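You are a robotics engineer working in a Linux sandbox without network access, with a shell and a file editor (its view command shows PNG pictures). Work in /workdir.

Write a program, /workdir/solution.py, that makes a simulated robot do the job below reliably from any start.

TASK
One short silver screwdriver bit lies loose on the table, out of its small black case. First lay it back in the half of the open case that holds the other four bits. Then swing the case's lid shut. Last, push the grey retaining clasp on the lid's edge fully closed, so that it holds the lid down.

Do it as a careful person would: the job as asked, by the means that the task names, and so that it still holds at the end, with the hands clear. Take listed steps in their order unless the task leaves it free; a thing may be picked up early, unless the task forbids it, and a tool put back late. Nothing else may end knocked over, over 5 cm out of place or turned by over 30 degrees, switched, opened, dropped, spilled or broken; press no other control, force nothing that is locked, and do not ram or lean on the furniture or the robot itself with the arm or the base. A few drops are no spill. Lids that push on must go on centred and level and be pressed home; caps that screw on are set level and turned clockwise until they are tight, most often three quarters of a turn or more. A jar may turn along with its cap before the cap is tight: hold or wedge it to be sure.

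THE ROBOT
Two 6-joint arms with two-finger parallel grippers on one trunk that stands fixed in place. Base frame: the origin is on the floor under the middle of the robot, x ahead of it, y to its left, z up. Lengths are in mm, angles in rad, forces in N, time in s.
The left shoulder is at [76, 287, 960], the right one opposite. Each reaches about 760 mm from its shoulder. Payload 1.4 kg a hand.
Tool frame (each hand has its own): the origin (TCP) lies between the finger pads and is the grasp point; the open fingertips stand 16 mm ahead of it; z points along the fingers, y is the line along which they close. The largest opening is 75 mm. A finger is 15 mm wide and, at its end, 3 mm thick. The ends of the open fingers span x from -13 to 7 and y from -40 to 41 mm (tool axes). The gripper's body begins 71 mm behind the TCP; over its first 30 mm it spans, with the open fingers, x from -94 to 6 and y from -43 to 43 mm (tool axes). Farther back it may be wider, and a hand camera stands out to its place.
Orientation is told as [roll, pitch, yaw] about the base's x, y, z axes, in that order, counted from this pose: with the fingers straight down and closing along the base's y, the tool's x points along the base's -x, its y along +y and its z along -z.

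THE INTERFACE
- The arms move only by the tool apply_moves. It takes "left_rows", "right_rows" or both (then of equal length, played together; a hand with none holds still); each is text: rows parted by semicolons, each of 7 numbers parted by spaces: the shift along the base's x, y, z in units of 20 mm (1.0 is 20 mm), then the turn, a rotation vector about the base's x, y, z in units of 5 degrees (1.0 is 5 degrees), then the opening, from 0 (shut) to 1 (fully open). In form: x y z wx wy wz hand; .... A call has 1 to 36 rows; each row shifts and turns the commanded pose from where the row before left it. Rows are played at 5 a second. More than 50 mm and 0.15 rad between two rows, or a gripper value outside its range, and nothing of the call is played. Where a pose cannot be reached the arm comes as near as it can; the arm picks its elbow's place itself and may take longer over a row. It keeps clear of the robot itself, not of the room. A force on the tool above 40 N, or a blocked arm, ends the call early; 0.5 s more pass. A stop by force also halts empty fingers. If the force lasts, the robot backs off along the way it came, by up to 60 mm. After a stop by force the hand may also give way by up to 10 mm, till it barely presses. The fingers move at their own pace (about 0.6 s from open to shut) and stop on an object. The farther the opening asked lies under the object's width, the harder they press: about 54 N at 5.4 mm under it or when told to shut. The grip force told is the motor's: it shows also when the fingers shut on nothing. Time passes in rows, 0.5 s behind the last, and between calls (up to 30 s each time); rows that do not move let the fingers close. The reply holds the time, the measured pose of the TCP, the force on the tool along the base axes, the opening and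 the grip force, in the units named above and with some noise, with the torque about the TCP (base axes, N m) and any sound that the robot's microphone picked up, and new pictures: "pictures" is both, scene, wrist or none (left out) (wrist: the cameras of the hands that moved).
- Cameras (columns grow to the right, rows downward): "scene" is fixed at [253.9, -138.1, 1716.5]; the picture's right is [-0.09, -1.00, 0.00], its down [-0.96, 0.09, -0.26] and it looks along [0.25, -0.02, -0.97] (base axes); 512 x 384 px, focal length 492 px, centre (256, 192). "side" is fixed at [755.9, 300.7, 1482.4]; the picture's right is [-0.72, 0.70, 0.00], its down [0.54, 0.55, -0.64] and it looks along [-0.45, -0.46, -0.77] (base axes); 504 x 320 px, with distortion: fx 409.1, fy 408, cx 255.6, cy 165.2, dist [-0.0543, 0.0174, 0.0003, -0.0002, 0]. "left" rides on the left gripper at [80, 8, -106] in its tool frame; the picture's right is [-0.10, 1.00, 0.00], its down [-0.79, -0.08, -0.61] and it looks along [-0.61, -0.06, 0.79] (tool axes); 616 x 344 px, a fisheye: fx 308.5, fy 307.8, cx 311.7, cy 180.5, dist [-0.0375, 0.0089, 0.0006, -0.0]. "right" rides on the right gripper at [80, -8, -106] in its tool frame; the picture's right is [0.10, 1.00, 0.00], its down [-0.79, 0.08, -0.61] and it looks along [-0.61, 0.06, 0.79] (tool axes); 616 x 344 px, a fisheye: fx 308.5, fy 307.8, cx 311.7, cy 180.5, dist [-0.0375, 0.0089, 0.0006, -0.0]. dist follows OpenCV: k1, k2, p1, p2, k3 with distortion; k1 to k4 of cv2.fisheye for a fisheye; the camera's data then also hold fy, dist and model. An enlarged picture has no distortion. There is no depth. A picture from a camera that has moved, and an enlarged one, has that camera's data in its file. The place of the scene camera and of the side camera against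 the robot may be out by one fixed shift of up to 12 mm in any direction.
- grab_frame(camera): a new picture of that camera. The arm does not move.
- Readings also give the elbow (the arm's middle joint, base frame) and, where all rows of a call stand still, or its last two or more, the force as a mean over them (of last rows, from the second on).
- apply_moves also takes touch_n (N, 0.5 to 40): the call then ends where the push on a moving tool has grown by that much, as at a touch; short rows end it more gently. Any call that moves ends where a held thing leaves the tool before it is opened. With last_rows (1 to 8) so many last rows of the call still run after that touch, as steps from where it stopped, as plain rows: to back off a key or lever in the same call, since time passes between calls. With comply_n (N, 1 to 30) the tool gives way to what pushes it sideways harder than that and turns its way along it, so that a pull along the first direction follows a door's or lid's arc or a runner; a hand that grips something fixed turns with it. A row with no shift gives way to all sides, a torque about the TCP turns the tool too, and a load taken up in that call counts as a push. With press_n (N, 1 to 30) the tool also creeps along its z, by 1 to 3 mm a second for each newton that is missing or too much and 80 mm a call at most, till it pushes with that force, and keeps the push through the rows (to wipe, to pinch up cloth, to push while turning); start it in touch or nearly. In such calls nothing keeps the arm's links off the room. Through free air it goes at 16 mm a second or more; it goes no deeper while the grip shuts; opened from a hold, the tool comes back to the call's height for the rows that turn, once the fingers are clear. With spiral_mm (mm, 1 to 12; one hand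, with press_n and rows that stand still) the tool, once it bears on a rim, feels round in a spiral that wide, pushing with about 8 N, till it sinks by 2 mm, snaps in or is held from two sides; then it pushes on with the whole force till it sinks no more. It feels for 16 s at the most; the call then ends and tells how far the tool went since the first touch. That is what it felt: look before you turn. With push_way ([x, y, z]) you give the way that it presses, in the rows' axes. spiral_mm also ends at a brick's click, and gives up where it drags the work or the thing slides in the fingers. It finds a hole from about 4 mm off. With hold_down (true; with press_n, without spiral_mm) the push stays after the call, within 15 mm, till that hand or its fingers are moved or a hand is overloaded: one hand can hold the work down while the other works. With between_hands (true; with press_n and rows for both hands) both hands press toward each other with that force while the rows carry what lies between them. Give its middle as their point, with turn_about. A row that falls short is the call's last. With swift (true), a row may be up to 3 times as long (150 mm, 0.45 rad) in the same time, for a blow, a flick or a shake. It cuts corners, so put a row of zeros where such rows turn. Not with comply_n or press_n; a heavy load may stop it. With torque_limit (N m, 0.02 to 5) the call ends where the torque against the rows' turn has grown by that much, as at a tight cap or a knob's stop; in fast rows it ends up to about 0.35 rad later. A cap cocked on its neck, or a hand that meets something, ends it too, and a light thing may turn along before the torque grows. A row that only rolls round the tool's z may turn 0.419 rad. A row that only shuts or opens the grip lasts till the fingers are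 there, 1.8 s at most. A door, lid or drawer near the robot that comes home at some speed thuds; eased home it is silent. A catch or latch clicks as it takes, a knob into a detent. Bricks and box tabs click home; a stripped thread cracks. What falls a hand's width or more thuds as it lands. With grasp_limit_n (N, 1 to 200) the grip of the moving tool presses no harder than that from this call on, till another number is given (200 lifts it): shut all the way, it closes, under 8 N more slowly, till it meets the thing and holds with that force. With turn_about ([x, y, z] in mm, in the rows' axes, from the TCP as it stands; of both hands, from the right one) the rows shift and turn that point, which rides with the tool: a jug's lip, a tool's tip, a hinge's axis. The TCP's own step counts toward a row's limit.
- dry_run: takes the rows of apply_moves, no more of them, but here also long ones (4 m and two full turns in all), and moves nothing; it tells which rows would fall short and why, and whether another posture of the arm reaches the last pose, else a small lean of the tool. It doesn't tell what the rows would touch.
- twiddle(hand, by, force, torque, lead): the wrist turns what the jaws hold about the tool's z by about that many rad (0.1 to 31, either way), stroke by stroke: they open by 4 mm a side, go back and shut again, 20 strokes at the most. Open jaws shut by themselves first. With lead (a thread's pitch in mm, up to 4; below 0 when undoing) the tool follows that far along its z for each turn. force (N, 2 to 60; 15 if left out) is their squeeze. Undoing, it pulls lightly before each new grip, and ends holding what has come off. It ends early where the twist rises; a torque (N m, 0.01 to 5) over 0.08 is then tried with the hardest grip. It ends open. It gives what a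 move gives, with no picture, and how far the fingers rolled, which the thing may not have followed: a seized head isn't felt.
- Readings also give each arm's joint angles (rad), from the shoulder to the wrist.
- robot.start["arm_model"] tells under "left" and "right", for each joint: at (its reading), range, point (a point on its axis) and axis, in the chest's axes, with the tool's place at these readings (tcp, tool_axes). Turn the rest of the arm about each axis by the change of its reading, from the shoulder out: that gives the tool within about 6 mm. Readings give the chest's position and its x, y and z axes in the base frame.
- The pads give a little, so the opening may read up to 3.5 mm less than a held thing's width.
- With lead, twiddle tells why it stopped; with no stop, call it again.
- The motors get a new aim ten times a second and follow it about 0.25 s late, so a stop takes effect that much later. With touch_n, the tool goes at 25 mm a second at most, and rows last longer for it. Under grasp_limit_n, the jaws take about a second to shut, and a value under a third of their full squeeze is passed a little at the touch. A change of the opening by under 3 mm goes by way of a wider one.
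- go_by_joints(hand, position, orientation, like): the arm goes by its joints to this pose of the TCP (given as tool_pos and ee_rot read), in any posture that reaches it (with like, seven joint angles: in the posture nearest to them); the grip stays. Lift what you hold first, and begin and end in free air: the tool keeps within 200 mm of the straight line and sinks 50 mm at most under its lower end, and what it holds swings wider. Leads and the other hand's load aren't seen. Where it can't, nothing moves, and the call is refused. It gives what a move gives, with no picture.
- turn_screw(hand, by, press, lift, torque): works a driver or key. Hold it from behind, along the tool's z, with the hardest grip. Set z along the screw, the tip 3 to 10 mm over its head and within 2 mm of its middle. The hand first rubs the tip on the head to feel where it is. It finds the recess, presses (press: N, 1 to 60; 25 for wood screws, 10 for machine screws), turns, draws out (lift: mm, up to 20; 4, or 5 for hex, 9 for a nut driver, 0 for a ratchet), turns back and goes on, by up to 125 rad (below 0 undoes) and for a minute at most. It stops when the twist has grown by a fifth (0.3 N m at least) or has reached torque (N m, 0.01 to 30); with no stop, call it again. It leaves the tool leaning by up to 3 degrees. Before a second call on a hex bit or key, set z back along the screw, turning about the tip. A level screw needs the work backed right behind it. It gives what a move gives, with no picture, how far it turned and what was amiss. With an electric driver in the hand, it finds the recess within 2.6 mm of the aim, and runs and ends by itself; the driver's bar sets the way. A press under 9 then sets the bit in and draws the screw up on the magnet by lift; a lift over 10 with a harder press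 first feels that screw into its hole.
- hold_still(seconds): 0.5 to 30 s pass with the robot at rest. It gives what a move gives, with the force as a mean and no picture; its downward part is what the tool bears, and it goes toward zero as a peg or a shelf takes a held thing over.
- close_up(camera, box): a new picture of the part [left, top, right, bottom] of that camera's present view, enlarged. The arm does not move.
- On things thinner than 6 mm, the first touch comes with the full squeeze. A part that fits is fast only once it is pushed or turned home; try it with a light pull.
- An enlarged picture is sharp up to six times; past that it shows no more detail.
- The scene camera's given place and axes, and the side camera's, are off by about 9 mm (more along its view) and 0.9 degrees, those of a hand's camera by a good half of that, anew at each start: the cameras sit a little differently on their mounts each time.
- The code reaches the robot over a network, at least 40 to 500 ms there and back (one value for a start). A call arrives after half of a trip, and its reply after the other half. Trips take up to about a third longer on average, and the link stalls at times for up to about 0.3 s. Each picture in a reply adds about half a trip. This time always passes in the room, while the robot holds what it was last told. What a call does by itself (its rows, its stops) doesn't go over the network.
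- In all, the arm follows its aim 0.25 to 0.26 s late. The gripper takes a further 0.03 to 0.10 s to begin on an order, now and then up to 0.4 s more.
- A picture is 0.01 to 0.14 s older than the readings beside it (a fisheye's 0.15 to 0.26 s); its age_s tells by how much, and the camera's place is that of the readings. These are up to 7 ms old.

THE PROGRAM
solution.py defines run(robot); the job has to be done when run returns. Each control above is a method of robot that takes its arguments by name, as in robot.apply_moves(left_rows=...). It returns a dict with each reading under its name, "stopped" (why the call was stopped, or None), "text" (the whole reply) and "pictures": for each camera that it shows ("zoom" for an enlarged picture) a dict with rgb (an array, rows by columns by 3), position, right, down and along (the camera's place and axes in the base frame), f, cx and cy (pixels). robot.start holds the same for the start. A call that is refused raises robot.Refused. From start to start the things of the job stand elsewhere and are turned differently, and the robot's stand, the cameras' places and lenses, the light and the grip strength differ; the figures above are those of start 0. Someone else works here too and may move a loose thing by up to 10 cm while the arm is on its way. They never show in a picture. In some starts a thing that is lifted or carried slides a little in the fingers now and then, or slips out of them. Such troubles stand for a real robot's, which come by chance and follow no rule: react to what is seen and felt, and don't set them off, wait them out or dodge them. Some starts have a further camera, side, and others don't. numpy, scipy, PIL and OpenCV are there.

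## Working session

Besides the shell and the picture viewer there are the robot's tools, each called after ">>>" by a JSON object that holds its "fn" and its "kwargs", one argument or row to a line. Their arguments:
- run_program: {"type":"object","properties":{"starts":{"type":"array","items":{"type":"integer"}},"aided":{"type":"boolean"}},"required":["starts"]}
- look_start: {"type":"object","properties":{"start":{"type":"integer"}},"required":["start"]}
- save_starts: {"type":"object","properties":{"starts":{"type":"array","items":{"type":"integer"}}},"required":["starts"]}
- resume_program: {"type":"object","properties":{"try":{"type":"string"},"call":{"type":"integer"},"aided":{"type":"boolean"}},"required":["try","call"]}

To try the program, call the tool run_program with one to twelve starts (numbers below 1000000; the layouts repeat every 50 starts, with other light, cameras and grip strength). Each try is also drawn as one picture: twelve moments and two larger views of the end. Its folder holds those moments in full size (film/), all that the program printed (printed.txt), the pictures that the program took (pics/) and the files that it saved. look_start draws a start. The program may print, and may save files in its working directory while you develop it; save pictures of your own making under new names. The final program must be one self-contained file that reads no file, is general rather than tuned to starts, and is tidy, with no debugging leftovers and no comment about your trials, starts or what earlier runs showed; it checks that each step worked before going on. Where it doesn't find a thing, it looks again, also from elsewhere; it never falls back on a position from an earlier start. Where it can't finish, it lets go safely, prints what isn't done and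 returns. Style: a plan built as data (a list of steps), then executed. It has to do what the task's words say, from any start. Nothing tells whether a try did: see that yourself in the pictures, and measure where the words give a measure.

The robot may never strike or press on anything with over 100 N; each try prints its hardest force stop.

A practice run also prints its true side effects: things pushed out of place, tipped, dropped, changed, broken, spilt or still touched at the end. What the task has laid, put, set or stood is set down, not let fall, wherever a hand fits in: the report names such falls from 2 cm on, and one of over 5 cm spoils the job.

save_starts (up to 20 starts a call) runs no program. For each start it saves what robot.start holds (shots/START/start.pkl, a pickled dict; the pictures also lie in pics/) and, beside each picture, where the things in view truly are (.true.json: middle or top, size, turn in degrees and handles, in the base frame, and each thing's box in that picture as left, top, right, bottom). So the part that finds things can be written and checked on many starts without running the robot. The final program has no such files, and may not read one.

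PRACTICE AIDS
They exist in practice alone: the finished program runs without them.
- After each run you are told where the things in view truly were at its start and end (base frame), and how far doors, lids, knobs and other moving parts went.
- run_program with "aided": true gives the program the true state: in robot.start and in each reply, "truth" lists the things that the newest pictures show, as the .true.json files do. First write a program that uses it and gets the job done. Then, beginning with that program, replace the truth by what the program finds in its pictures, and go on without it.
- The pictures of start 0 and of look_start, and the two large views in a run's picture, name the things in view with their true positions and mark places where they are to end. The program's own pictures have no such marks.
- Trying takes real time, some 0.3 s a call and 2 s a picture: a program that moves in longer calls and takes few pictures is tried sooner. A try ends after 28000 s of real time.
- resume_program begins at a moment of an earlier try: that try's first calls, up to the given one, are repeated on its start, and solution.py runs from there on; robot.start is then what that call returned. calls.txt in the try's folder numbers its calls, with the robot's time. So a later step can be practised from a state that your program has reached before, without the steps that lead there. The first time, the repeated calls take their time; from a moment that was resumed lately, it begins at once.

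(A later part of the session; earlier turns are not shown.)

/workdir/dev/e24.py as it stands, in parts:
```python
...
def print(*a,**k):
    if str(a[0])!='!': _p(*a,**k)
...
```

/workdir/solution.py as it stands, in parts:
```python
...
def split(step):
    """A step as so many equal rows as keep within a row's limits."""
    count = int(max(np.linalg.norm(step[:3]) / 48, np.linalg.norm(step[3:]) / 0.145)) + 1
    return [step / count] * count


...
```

View /workdir/m.png

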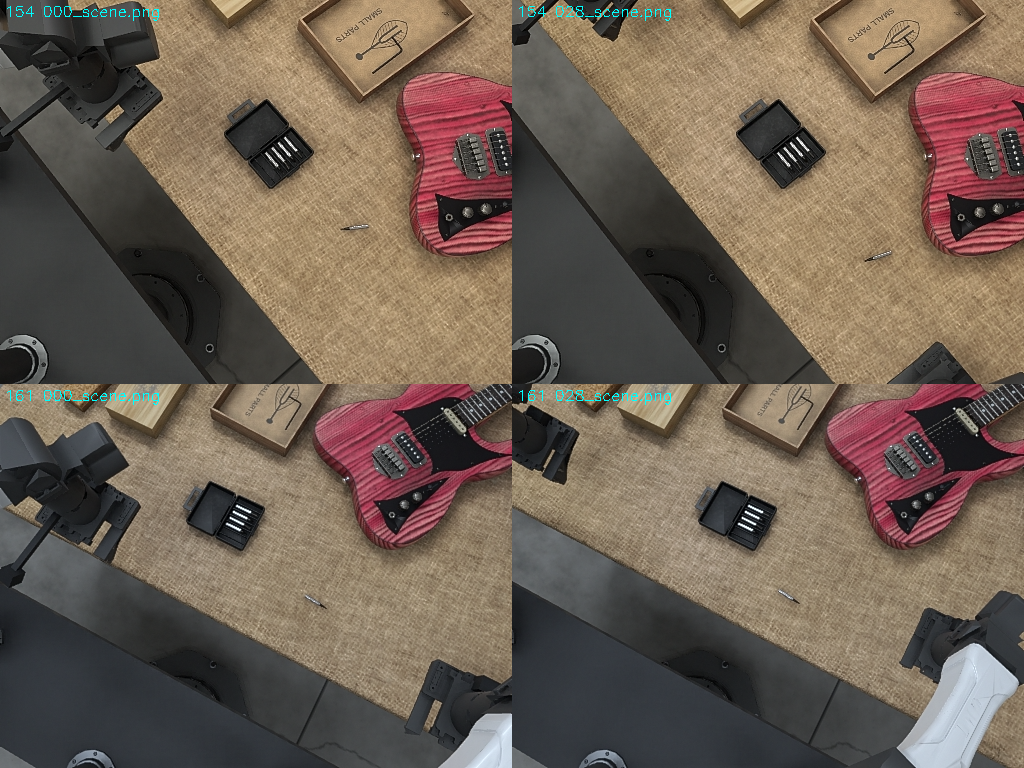

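View /workdir/runs/030_start161/film.png

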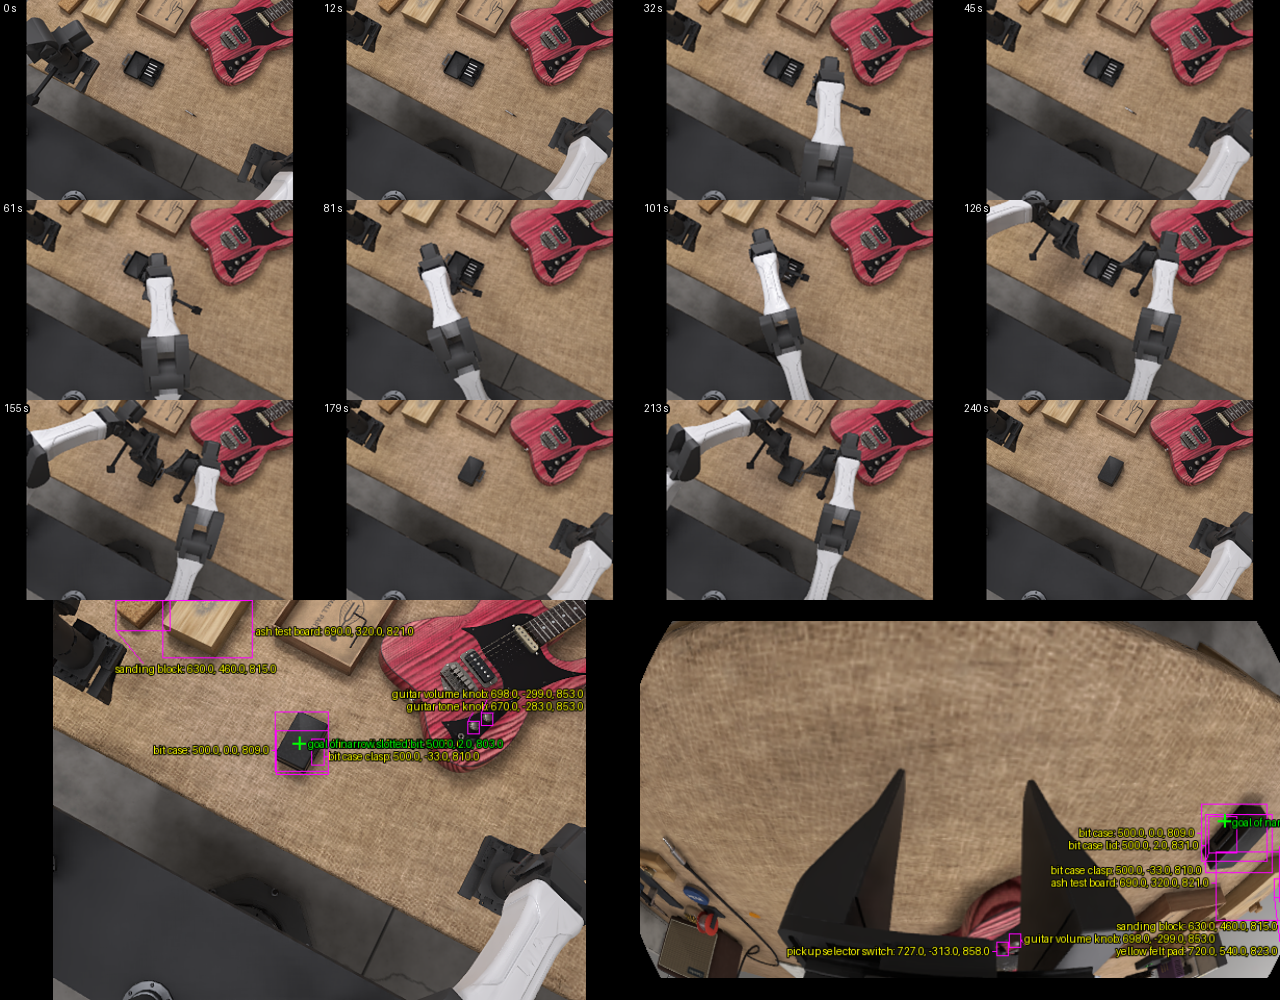

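>>> {"fn": "run_program", "kwargs": {
  "starts": [164,165,166,167,168,169,171,182]
}}

```text
start 164: the program ran to its end; ended at 166 s after 108 calls; force stops 0; side effects: none; picture: runs/031_start164/film.png
truly, at the start (base frame, mm): narrow slotted bit middle [353.0, -114.0, 803.0], turned -147.0 degrees; bit case top [500.0, 50.0, 803.0], turned -90.0 degrees; bit case lid middle [500.0, 119.0, 805.0], turned to -0.0 degrees (shut 180.0, open 0.0); bit case clasp middle [500.0, 164.0, 815.0], turned to -0.0 degrees (shut 90.0, open 0.0); small cross-head bit middle [485.0, 50.0, 807.0], turned -90.0 degrees; wide slotted bit middle [500.0, 50.0, 807.0], turned -90.0 degrees; bit case middle [500.0, 48.0, 809.0], turned -90.0 degrees; large cross-head bit middle [515.0, 50.0, 807.0], turned -90.0 degrees; hex bit middle [530.0, 50.0, 807.0], turned -90.0 degrees; ash test board middle [690.0, 370.0, 821.0], turned 0.0 degrees
truly, at the end (base frame, mm): narrow slotted bit middle [470.0, 52.0, 807.0], turned -89.0 degrees; bit case top [500.0, 52.0, 803.0], turned -90.0 degrees; bit case lid middle [500.0, 52.0, 831.0], turned to 180.0 degrees (shut 180.0, open 0.0); bit case clasp middle [500.0, 18.0, 810.0], turned to 90.0 degrees (shut 90.0, open 0.0); sanding block middle [630.0, 510.0, 815.0], turned -10.0 degrees; ash test board middle [690.0, 370.0, 821.0], turned 0.0 degrees; small cross-head bit middle [485.0, 52.0, 807.0], turned -90.0 degrees; wide slotted bit middle [500.0, 52.0, 807.0], turned -90.0 degrees; bit case middle [500.0, 50.0, 809.0], turned -90.0 degrees; large cross-head bit middle [515.0, 52.0, 807.0], turned -90.0 degrees; guitar tone knob middle [670.0, -233.0, 853.0], turned to 150.0 degrees (shut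 0.0, open 300.0); hex bit middle [530.0, 53.0, 807.0], turned -90.0 degrees; guitar volume knob middle [698.0, -249.0, 853.0], turned to 0.0 degrees (shut 0.0, open 300.0); pickup selector switch middle [727.0, -263.0, 858.0], turned to -28.0 degrees (shut -28.0, open 28.0); yellow felt pad middle [720.0, 590.0, 823.0], turned -90.0 degrees; large screwdriver middle [820.0, -468.0, 817.0], turned 24.0 degrees
truly, parts that move: bit case lid turns from 180 (shut) to 0 (open) degrees: -0 at the start, -0 to 180 on the way, 180 at the end; bit case clasp turns from 90 (shut) to 0 (open) degrees: -0 at the start, -0 to 90.7 on the way, 90 at the end; guitar tone knob turns from 0 (shut) to 300 (open) degrees: 150 at the start, 150 to 150 on the way, 150 at the end; guitar volume knob turns from 0 (shut) to 300 (open) degrees: 0 at the start, 0 to 0 on the way, 0 at the end; pickup selector switch turns from -28 (shut) to 28 (open) degrees: -28 at the start, -28 to -28 on the way, -28 at the end
Done: the bit is in the case, the lid is shut and the clasp is closed.

start 165: the program ran to its end; ended at 161 s after 102 calls; force stops 0; side effects: none; picture: runs/031_start165/film.png
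truly, at the start (base frame, mm): narrow slotted bit middle [428.0, -325.0, 803.0], turned -50.0 degrees; bit case top [450.0, -50.0, 803.0], turned -90.0 degrees; bit case lid middle [450.0, 19.0, 805.0], turned to -0.0 degrees (shut 180.0, open 0.0); bit case clasp middle [450.0, 64.0, 815.0], turned to -0.0 degrees (shut 90.0, open 0.0); small cross-head bit middle [435.0, -50.0, 807.0], turned -90.0 degrees; wide slotted bit middle [450.0, -50.0, 807.0], turned -90.0 degrees; bit case middle [450.0, -52.0, 809.0], turned -90.0 degrees; large cross-head bit middle [465.0, -50.0, 807.0], turned -90.0 degrees; hex bit middle [480.0, -50.0, 807.0], turned -90.0 degrees; guitar tone knob middle [620.0, -333.0, 853.0], turned to 150.0 degrees (shut 0.0, open 300.0); guitar volume knob middle [648.0, -349.0, 853.0], turned to 0.0 degrees (shut 0.0, open 300.0)
truly, at the end (base frame, mm): narrow slotted bit middle [417.0, -48.0, 807.0], turned 92.0 degrees; bit case top [449.0, -49.0, 803.0], turned -89.0 degrees; bit case lid middle [449.0, -49.0, 831.0], turned to 180.0 degrees (shut 180.0, open 0.0); bit case clasp middle [450.0, -83.0, 810.0], turned to 90.0 degrees (shut 90.0, open 0.0); sanding block middle [580.0, 410.0, 815.0], turned -10.0 degrees; guitar tone knob middle [620.0, -333.0, 853.0], turned to 150.0 degrees (shut 0.0, open 300.0); guitar volume knob middle [648.0, -349.0, 853.0], turned to 0.0 degrees (shut 0.0, open 300.0); ash test board middle [640.0, 270.0, 821.0], turned 0.0 degrees; pickup selector switch middle [677.0, -363.0, 858.0], turned to -28.0 degrees (shut -28.0, open 28.0); yellow felt pad middle [670.0, 490.0, 823.0], turned -90.0 degrees; bit case middle [449.0, -50.0, 809.0], turned -89.0 degrees; small cross-head bit middle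 [434.0, -49.0, 807.0], turned -89.0 degrees; wide slotted bit middle [449.0, -49.0, 807.0], turned -89.0 degrees; white felt pad middle [750.0, 400.0, 823.0], turned -90.0 degrees; large cross-head bit middle [464.0, -48.0, 807.0], turned -89.0 degrees; hex bit middle [479.0, -48.0, 807.0], turned -89.0 degrees
truly, parts that move: bit case lid turns from 180 (shut) to 0 (open) degrees: -0 at the start, -0 to 180 on the way, 180 at the end; bit case clasp turns from 90 (shut) to 0 (open) degrees: -0 at the start, -0 to 90.3 on the way, 90 at the end; guitar tone knob turns from 0 (shut) to 300 (open) degrees: 150 at the start, 150 to 150 on the way, 150 at the end; guitar volume knob turns from 0 (shut) to 300 (open) degrees: 0 at the start, 0 to 0 on the way, 0 at the end; pickup selector switch turns from -28 (shut) to 28 (open) degrees: -28 at the start, -28 to -28 on the way, -28 at the end
Done: the bit is in the case, the lid is shut and the clasp is closed.

start 166: the program ran to its end; ended at 199 s after 111 calls; force stops 0; side effects: none; picture: runs/031_start166/film.png
truly, at the start (base frame, mm): narrow slotted bit middle [287.0, -63.0, 803.0], turned -166.0 degrees; bit case top [450.0, 0.0, 803.0], turned -90.0 degrees; bit case lid middle [450.0, 69.0, 805.0], turned to -0.0 degrees (shut 180.0, open 0.0); bit case clasp middle [450.0, 114.0, 815.0], turned to -0.0 degrees (shut 90.0, open 0.0); small cross-head bit middle [435.0, 0.0, 807.0], turned -90.0 degrees; wide slotted bit middle [450.0, 0.0, 807.0], turned -90.0 degrees; bit case middle [450.0, -2.0, 809.0], turned -90.0 degrees; large cross-head bit middle [465.0, 0.0, 807.0], turned -90.0 degrees; hex bit middle [480.0, 0.0, 807.0], turned -90.0 degrees; ash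 test board middle [640.0, 320.0, 821.0], turned 0.0 degrees; guitar tone knob middle [620.0, -283.0, 853.0], turned to 150.0 degrees (shut 0.0, open 300.0); sanding block middle [580.0, 460.0, 815.0], turned -10.0 degrees
truly, at the end (base frame, mm): narrow slotted bit middle [419.0, 2.0, 807.0], turned -90.0 degrees; bit case top [450.0, 2.0, 803.0], turned -89.0 degrees; bit case lid middle [450.0, 2.0, 831.0], turned to 180.0 degrees (shut 180.0, open 0.0); bit case clasp middle [451.0, -33.0, 810.0], turned to 90.0 degrees (shut 90.0, open 0.0); sanding block middle [580.0, 460.0, 815.0], turned -10.0 degrees; ash test board middle [640.0, 320.0, 821.0], turned 0.0 degrees; guitar tone knob middle [620.0, -283.0, 853.0], turned to 150.0 degrees (shut 0.0, open 300.0); guitar volume knob middle [648.0, -299.0, 853.0], turned to 0.0 degrees (shut 0.0, open 300.0); pickup selector switch middle [677.0, -313.0, 858.0], turned to -28.0 degrees (shut -28.0, open 28.0); yellow felt pad middle [670.0, 540.0, 823.0], turned -90.0 degrees; small cross-head bit middle [435.0, 2.0, 807.0], turned -89.0 degrees; wide slotted bit middle [450.0, 2.0, 807.0], turned -89.0 degrees; large cross-head bit middle [465.0, 2.0, 807.0], turned -89.0 degrees; bit case middle [450.0, 0.0, 809.0], turned -89.0 degrees; hex bit middle [480.0, 2.0, 807.0], turned -89.0 degrees; large screwdriver middle [770.0, -518.0, 817.0], turned 24.0 degrees
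truly, parts that move: bit case lid turns from 180 (shut) to 0 (open) degrees: -0 at the start, -0 to 180 on the way, 180 at the end; bit case clasp turns from 90 (shut) to 0 (open) degrees: -0 at the start, -0 to 90.1 on the way, 90 at the end; guitar tone knob turns from 0 (shut) to 300 (open) degrees: 150 at the start, 150 to 150 on the way, 150 at the end; guitar volume knob turns from 0 (shut) to 300 (open) degrees: 0 at the start, 0 to 0 on the way, 0 at the end; pickup selector switch turns from -28 (shut) to 28 (open) degrees: -28 at the start, -28 to -28 on the way, -28 at the end
lay the bit in the case: the hand does not see the bit where it should be
Done: the bit is in the case, the lid is shut and the clasp is closed.

start 167: the program ran to its end; ended at 163 s after 105 calls; force stops 0; side effects: none; picture: runs/031_start167/film.png
truly, at the start (base frame, mm): narrow slotted bit middle [331.0, -110.0, 803.0], turned -126.0 degrees; bit case top [450.0, -50.0, 803.0], turned -90.0 degrees; bit case lid middle [450.0, 19.0, 805.0], turned to -0.0 degrees (shut 180.0, open 0.0); bit case clasp middle [450.0, 64.0, 815.0], turned to -0.0 degrees (shut 90.0, open 0.0); small cross-head bit middle [435.0, -50.0, 807.0], turned -90.0 degrees; bit case middle [450.0, -52.0, 809.0], turned -90.0 degrees; wide slotted bit middle [450.0, -50.0, 807.0], turned -90.0 degrees; large cross-head bit middle [465.0, -50.0, 807.0], turned -90.0 degrees; hex bit middle [480.0, -50.0, 807.0], turned -90.0 degrees; guitar tone knob middle [620.0, -333.0, 853.0], turned to 150.0 degrees (shut 0.0, open 300.0); ash test board middle [640.0, 270.0, 821.0], turned 0.0 degrees; sanding block middle [580.0, 410.0, 815.0], turned -10.0 degrees; guitar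 volume knob middle [648.0, -349.0, 853.0], turned to 0.0 degrees (shut 0.0, open 300.0)
truly, at the end (base frame, mm): narrow slotted bit middle [418.0, -48.0, 807.0], turned -89.0 degrees; bit case top [450.0, -48.0, 803.0], turned -89.0 degrees; bit case lid middle [450.0, -48.0, 831.0], turned to 180.0 degrees (shut 180.0, open 0.0); bit case clasp middle [451.0, -83.0, 810.0], turned to 90.0 degrees (shut 90.0, open 0.0); sanding block middle [580.0, 410.0, 815.0], turned -10.0 degrees; guitar tone knob middle [620.0, -333.0, 853.0], turned to 150.0 degrees (shut 0.0, open 300.0); guitar volume knob middle [648.0, -349.0, 853.0], turned to 0.0 degrees (shut 0.0, open 300.0); ash test board middle [640.0, 270.0, 821.0], turned 0.0 degrees; pickup selector switch middle [677.0, -363.0, 858.0], turned to -28.0 degrees (shut -28.0, open 28.0); yellow felt pad middle [670.0, 490.0, 823.0], turned -90.0 degrees; bit case middle [450.0, -50.0, 809.0], turned -89.0 degrees; small cross-head bit middle [435.0, -48.0, 807.0], turned -89.0 degrees; wide slotted bit middle [450.0, -48.0, 807.0], turned -89.0 degrees; large cross-head bit middle [465.0, -48.0, 807.0], turned -89.0 degrees; white felt pad middle [750.0, 400.0, 823.0], turned -90.0 degrees; hex bit middle [480.0, -48.0, 807.0], turned -89.0 degrees
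truly, parts that move: bit case lid turns from 180 (shut) to 0 (open) degrees: -0 at the start, -0 to 180 on the way, 180 at the end; bit case clasp turns from 90 (shut) to 0 (open) degrees: -0 at the start, -0 to 90.3 on the way, 90 at the end; guitar tone knob turns from 0 (shut) to 300 (open) degrees: 150 at the start, 150 to 150 on the way, 150 at the end; guitar volume knob turns from 0 (shut) to 300 (open) degrees: 0 at the start, 0 to 0 on the way, 0 at the end; pickup selector switch turns from -28 (shut) to 28 (open) degrees: -28 at the start, -28 to -28 on the way, -28 at the end
lay the bit in the case: the hand does not see the bit where it should be
Done: the bit is in the case, the lid is shut and the clasp is closed.

start 168: the program ran to its end; ended at 162 s after 111 calls; force stops 0; side effects: none; picture: runs/031_start168/film.png
truly, at the start (base frame, mm): narrow slotted bit middle [320.0, -51.0, 803.0], turned 165.0 degrees; bit case top [450.0, 50.0, 803.0], turned -90.0 degrees; bit case lid middle [450.0, 119.0, 805.0], turned to -0.0 degrees (shut 180.0, open 0.0); bit case clasp middle [450.0, 164.0, 815.0], turned to -0.0 degrees (shut 90.0, open 0.0); small cross-head bit middle [435.0, 50.0, 807.0], turned -90.0 degrees; wide slotted bit middle [450.0, 50.0, 807.0], turned -90.0 degrees; bit case middle [450.0, 48.0, 809.0], turned -90.0 degrees; large cross-head bit middle [465.0, 50.0, 807.0], turned -90.0 degrees; hex bit middle [480.0, 50.0, 807.0], turned -90.0 degrees; ash test board middle [640.0, 370.0, 821.0], turned 0.0 degrees
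truly, at the end (base frame, mm): narrow slotted bit middle [419.0, 51.0, 807.0], turned -89.0 degrees; bit case top [449.0, 51.0, 803.0], turned -90.0 degrees; bit case lid middle [449.0, 51.0, 831.0], turned to 180.0 degrees (shut 180.0, open 0.0); bit case clasp middle [450.0, 17.0, 810.0], turned to 90.0 degrees (shut 90.0, open 0.0); sanding block middle [580.0, 510.0, 815.0], turned -10.0 degrees; ash test board middle [640.0, 370.0, 821.0], turned 0.0 degrees; small cross-head bit middle [434.0, 51.0, 807.0], turned -90.0 degrees; wide slotted bit middle [449.0, 52.0, 807.0], turned -90.0 degrees; large cross-head bit middle [464.0, 52.0, 807.0], turned -90.0 degrees; bit case middle [449.0, 50.0, 809.0], turned -90.0 degrees; hex bit middle [480.0, 52.0, 807.0], turned -90.0 degrees; large screwdriver middle [770.0, -468.0, 817.0], turned 24.0 degrees; yellow felt pad middle [670.0, 590.0, 823.0], turned -90.0 degrees; white felt pad middle [750.0, 500.0, 823.0], turned -90.0 degrees; diagonal pliers handle middle [760.0, -557.0, 805.0], turned to 0.0 degrees (shut 0.0, open -24.0); straight jack plug middle [562.0, -790.0, 806.0], turned -90.0 degrees
truly, parts that move: bit case lid turns from 180 (shut) to 0 (open) degrees: -0 at the start, -0 to 180 on the way, 180 at the end; bit case clasp turns from 90 (shut) to 0 (open) degrees: -0 at the start, -0 to 90 on the way, 90 at the end; diagonal pliers handle turns from 0 (shut) to -24 (open) degrees: 0 at the start, 0 to 0 on the way, 0 at the end; guitar tone knob turns from 0 (shut) to 300 (open) degrees: 150 at the start, 150 to 150 on the way, 150 at the end; guitar volume knob turns from 0 (shut) to 300 (open) degrees: 0 at the start, 0 to 0 on the way, 0 at the end; pickup selector switch turns from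 -28 (shut) to 28 (open) degrees: -28 at the start, -28 to -28 on the way, -28 at the end
Done: the bit is in the case, the lid is shut and the clasp is closed.

start 169: the program ran to its end; ended at 192 s after 141 calls; force stops 0; side effects: none; picture: runs/031_start169/film.png
truly, at the start (base frame, mm): narrow slotted bit middle [309.0, -118.0, 803.0], turned 71.0 degrees; bit case top [450.0, 50.0, 803.0], turned -90.0 degrees; bit case lid middle [450.0, 119.0, 805.0], turned to -0.0 degrees (shut 180.0, open 0.0); bit case clasp middle [450.0, 164.0, 815.0], turned to -0.0 degrees (shut 90.0, open 0.0); small cross-head bit middle [435.0, 50.0, 807.0], turned -90.0 degrees; bit case middle [450.0, 48.0, 809.0], turned -90.0 degrees; wide slotted bit middle [450.0, 50.0, 807.0], turned -90.0 degrees; large cross-head bit middle [465.0, 50.0, 807.0], turned -90.0 degrees; hex bit middle [480.0, 50.0, 807.0], turned -90.0 degrees; guitar tone knob middle [620.0, -233.0, 853.0], turned to 150.0 degrees (shut 0.0, open 300.0)
truly, at the end (base frame, mm): narrow slotted bit middle [415.0, 49.0, 807.0], turned 90.0 degrees; bit case top [448.0, 51.0, 803.0], turned -90.0 degrees; bit case lid middle [448.0, 51.0, 831.0], turned to 180.0 degrees (shut 180.0, open 0.0); bit case clasp middle [448.0, 16.0, 810.0], turned to 90.0 degrees (shut 90.0, open 0.0); sanding block middle [580.0, 510.0, 815.0], turned -10.0 degrees; ash test board middle [640.0, 370.0, 821.0], turned 0.0 degrees; guitar tone knob middle [620.0, -233.0, 853.0], turned to 150.0 degrees (shut 0.0, open 300.0); small cross-head bit middle [433.0, 51.0, 807.0], turned -90.0 degrees; wide slotted bit middle [448.0, 51.0, 807.0], turned -90.0 degrees; large cross-head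 bit middle [463.0, 51.0, 807.0], turned -90.0 degrees; bit case middle [448.0, 49.0, 809.0], turned -90.0 degrees; hex bit middle [478.0, 51.0, 807.0], turned -90.0 degrees; large screwdriver middle [770.0, -468.0, 817.0], turned 24.0 degrees; yellow felt pad middle [670.0, 590.0, 823.0], turned -90.0 degrees; white felt pad middle [750.0, 500.0, 823.0], turned -90.0 degrees
truly, parts that move: bit case lid turns from 180 (shut) to 0 (open) degrees: -0 at the start, -0 to 180 on the way, 180 at the end; bit case clasp turns from 90 (shut) to 0 (open) degrees: -0 at the start, -0 to 90.2 on the way, 90 at the end; guitar tone knob turns from 0 (shut) to 300 (open) degrees: 150 at the start, 150 to 150 on the way, 150 at the end; diagonal pliers handle turns from 0 (shut) to -24 (open) degrees: 0 at the start, 0 to 0 on the way, 0 at the end; guitar volume knob turns from 0 (shut) to 300 (open) degrees: 0 at the start, 0 to 0 on the way, 0 at the end; pickup selector switch turns from -28 (shut) to 28 (open) degrees: -28 at the start, -28 to -28 on the way, -28 at the end
lay the bit in the case: the hand does not see the bit where it should be
Done: the bit is in the case, the lid is shut and the clasp is closed.

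start 171: the program ran to its end; ended at 156 s after 99 calls; force stops 0; side effects: none; picture: runs/031_start171/film.png
truly, at the start (base frame, mm): narrow slotted bit middle [352.0, 12.0, 803.0], turned 98.0 degrees; bit case top [450.0, 50.0, 803.0], turned -90.0 degrees; bit case lid middle [450.0, 119.0, 805.0], turned to -0.0 degrees (shut 180.0, open 0.0); bit case clasp middle [450.0, 164.0, 815.0], turned to -0.0 degrees (shut 90.0, open 0.0); small cross-head bit middle [435.0, 50.0, 807.0], turned -90.0 degrees; wide slotted bit middle [450.0, 50.0, 807.0], turned -90.0 degrees; bit case middle [450.0, 48.0, 809.0], turned -90.0 degrees; large cross-head bit middle [465.0, 50.0, 807.0], turned -90.0 degrees; hex bit middle [480.0, 50.0, 807.0], turned -90.0 degrees; ash test board middle [640.0, 370.0, 821.0], turned 0.0 degrees; sanding block middle [580.0, 510.0, 815.0], turned -10.0 degrees; guitar tone knob middle [620.0, -233.0, 853.0], turned to 150.0 degrees (shut 0.0, open 300.0)
truly, at the end (base frame, mm): narrow slotted bit middle [418.0, 49.0, 807.0], turned 90.0 degrees; bit case top [450.0, 51.0, 803.0], turned -89.0 degrees; bit case lid middle [450.0, 51.0, 831.0], turned to 180.0 degrees (shut 180.0, open 0.0); bit case clasp middle [450.0, 16.0, 810.0], turned to 90.0 degrees (shut 90.0, open 0.0); sanding block middle [580.0, 510.0, 815.0], turned -10.0 degrees; ash test board middle [640.0, 370.0, 821.0], turned 0.0 degrees; guitar tone knob middle [620.0, -233.0, 853.0], turned to 150.0 degrees (shut 0.0, open 300.0); guitar volume knob middle [648.0, -249.0, 853.0], turned to 0.0 degrees (shut 0.0, open 300.0); small cross-head bit middle [435.0, 51.0, 807.0], turned -89.0 degrees; wide slotted bit middle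 [450.0, 51.0, 807.0], turned -89.0 degrees; large cross-head bit middle [465.0, 51.0, 807.0], turned -89.0 degrees; bit case middle [450.0, 49.0, 809.0], turned -89.0 degrees; pickup selector switch middle [677.0, -263.0, 858.0], turned to -28.0 degrees (shut -28.0, open 28.0); hex bit middle [480.0, 51.0, 807.0], turned -89.0 degrees; large screwdriver middle [770.0, -468.0, 817.0], turned 24.0 degrees; yellow felt pad middle [670.0, 590.0, 823.0], turned -90.0 degrees
truly, parts that move: bit case lid turns from 180 (shut) to 0 (open) degrees: -0 at the start, -0 to 180 on the way, 180 at the end; bit case clasp turns from 90 (shut) to 0 (open) degrees: -0 at the start, -0 to 90.2 on the way, 90 at the end; guitar tone knob turns from 0 (shut) to 300 (open) degrees: 150 at the start, 150 to 150 on the way, 150 at the end; guitar volume knob turns from 0 (shut) to 300 (open) degrees: 0 at the start, 0 to 0 on the way, 0 at the end; pickup selector switch turns from -28 (shut) to 28 (open) degrees: -28 at the start, -28 to -28 on the way, -28 at the end
Done: the bit is in the case, the lid is shut and the clasp is closed.

start 182: the program ran to its end; ended at 148 s after 103 calls; force stops 0; side effects: none; picture: runs/031_start182/film.png
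truly, at the start (base frame, mm): narrow slotted bit middle [426.0, -7.0, 803.0], turned 77.0 degrees; bit case top [550.0, 50.0, 803.0], turned -90.0 degrees; bit case lid middle [550.0, 119.0, 805.0], turned to -0.0 degrees (shut 180.0, open 0.0); bit case clasp middle [550.0, 164.0, 815.0], turned to -0.0 degrees (shut 90.0, open 0.0); small cross-head bit middle [535.0, 50.0, 807.0], turned -90.0 degrees; wide slotted bit middle [550.0, 50.0, 807.0], turned -90.0 degrees; bit case middle [550.0, 48.0, 809.0], turned -90.0 degrees; large cross-head bit middle [565.0, 50.0, 807.0], turned -90.0 degrees; hex bit middle [580.0, 50.0, 807.0], turned -90.0 degrees
truly, at the end (base frame, mm): narrow slotted bit middle [518.0, 49.0, 807.0], turned 90.0 degrees; bit case top [550.0, 51.0, 803.0], turned -90.0 degrees; bit case lid middle [550.0, 51.0, 831.0], turned to 180.0 degrees (shut 180.0, open 0.0); bit case clasp middle [550.0, 17.0, 810.0], turned to 90.0 degrees (shut 90.0, open 0.0); sanding block middle [680.0, 510.0, 815.0], turned -10.0 degrees; small cross-head bit middle [535.0, 51.0, 807.0], turned -90.0 degrees; ash test board middle [740.0, 370.0, 821.0], turned 0.0 degrees; wide slotted bit middle [550.0, 51.0, 807.0], turned -90.0 degrees; bit case middle [550.0, 50.0, 809.0], turned -90.0 degrees; large cross-head bit middle [565.0, 51.0, 807.0], turned -90.0 degrees; hex bit middle [580.0, 51.0, 807.0], turned -90.0 degrees; guitar tone knob middle [720.0, -233.0, 853.0], turned to 150.0 degrees (shut 0.0, open 300.0); guitar volume knob middle [748.0, -249.0, 853.0], turned to 0.0 degrees (shut 0.0, open 300.0)
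truly, parts that move: bit case lid turns from 180 (shut) to 0 (open) degrees: -0 at the start, -0 to 180 on the way, 180 at the end; bit case clasp turns from 90 (shut) to 0 (open) degrees: -0 at the start, -0 to 90.1 on the way, 90 at the end; guitar tone knob turns from 0 (shut) to 300 (open) degrees: 150 at the start, 150 to 150 on the way, 150 at the end; guitar volume knob turns from 0 (shut) to 300 (open) degrees: 0 at the start, 0 to 0 on the way, 0 at the end; pickup selector switch turns from -28 (shut) to 28 (open) degrees: -28 at the start, -28 to -28 on the way, -28 at the end; neck pickup slides from -3 (shut) to 2 (open) mm: -0 at the start, -0 to -0 on the way, -0 at the end
Done: the bit is in the case, the lid is shut and the clasp is closed.
```

```bash
cd /workdir; md5sum solution.py /tmp/final_030.py runs/031_start182/solution.py; python3 - <<'E'
import glob,cv2,numpy as np
cols=[]
for s in (166,167,169):
    fs=sorted(glob.glob(f'/workdir/runs/031_start{s}/pics/*scene.png'))
    ims=[cv2.imread(f) for f in (fs[0],fs[-1])]
    for im,f in zip(ims,(fs[0],fs[-1])): cv2.putText(im,f'{s} '+f.split('/')[-1],(4,16),0,.5,(255,255,0),1)
    cols.append(np.vstack(ims))
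cv2.imwrite('/workdir/m.png',np.hstack(cols))
E
```

```text
92cc825f87bcc229bcff092c95c42fd0  solution.py
92cc825f87bcc229bcff092c95c42fd0  /tmp/final_030.py
92cc825f87bcc229bcff092c95c42fd0  runs/031_start182/solution.py
```

View /workdir/m.png

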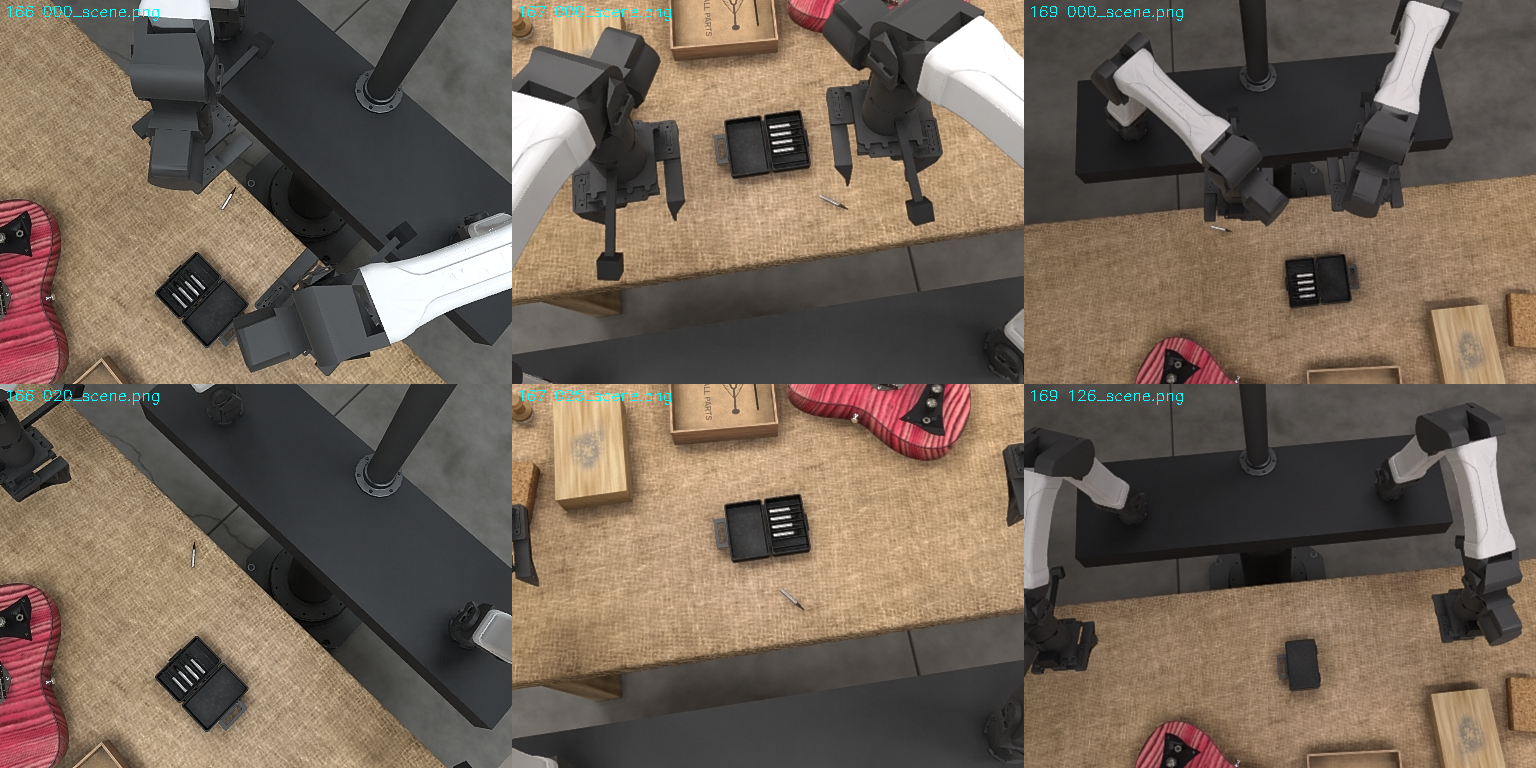

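```bash
cd /workdir && python3 - <<'E'
import glob,cv2,numpy as np
fs=sorted(glob.glob('/workdir/runs/031_start169/pics/*scene.png')); print([f[-13:] for f in fs])
ims=[]
for f in fs[2:5]:
    im=cv2.imread(f)[150:340,120:380].copy(); cv2.putText(im,f[-13:],(4,16),0,.5,(255,255,0),1); ims.append(im)
cv2.imwrite('/workdir/m.png',np.hstack(ims))
E
```

```text
['000_scene.png', '006_scene.png', '008_scene.png', '026_scene.png', '126_scene.png']
```

View /workdir/m.png

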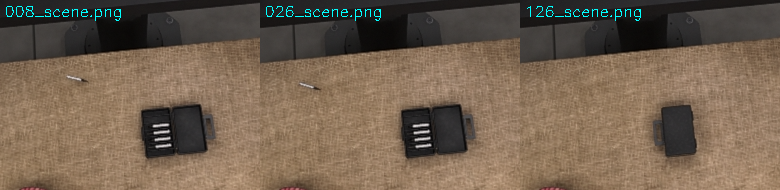

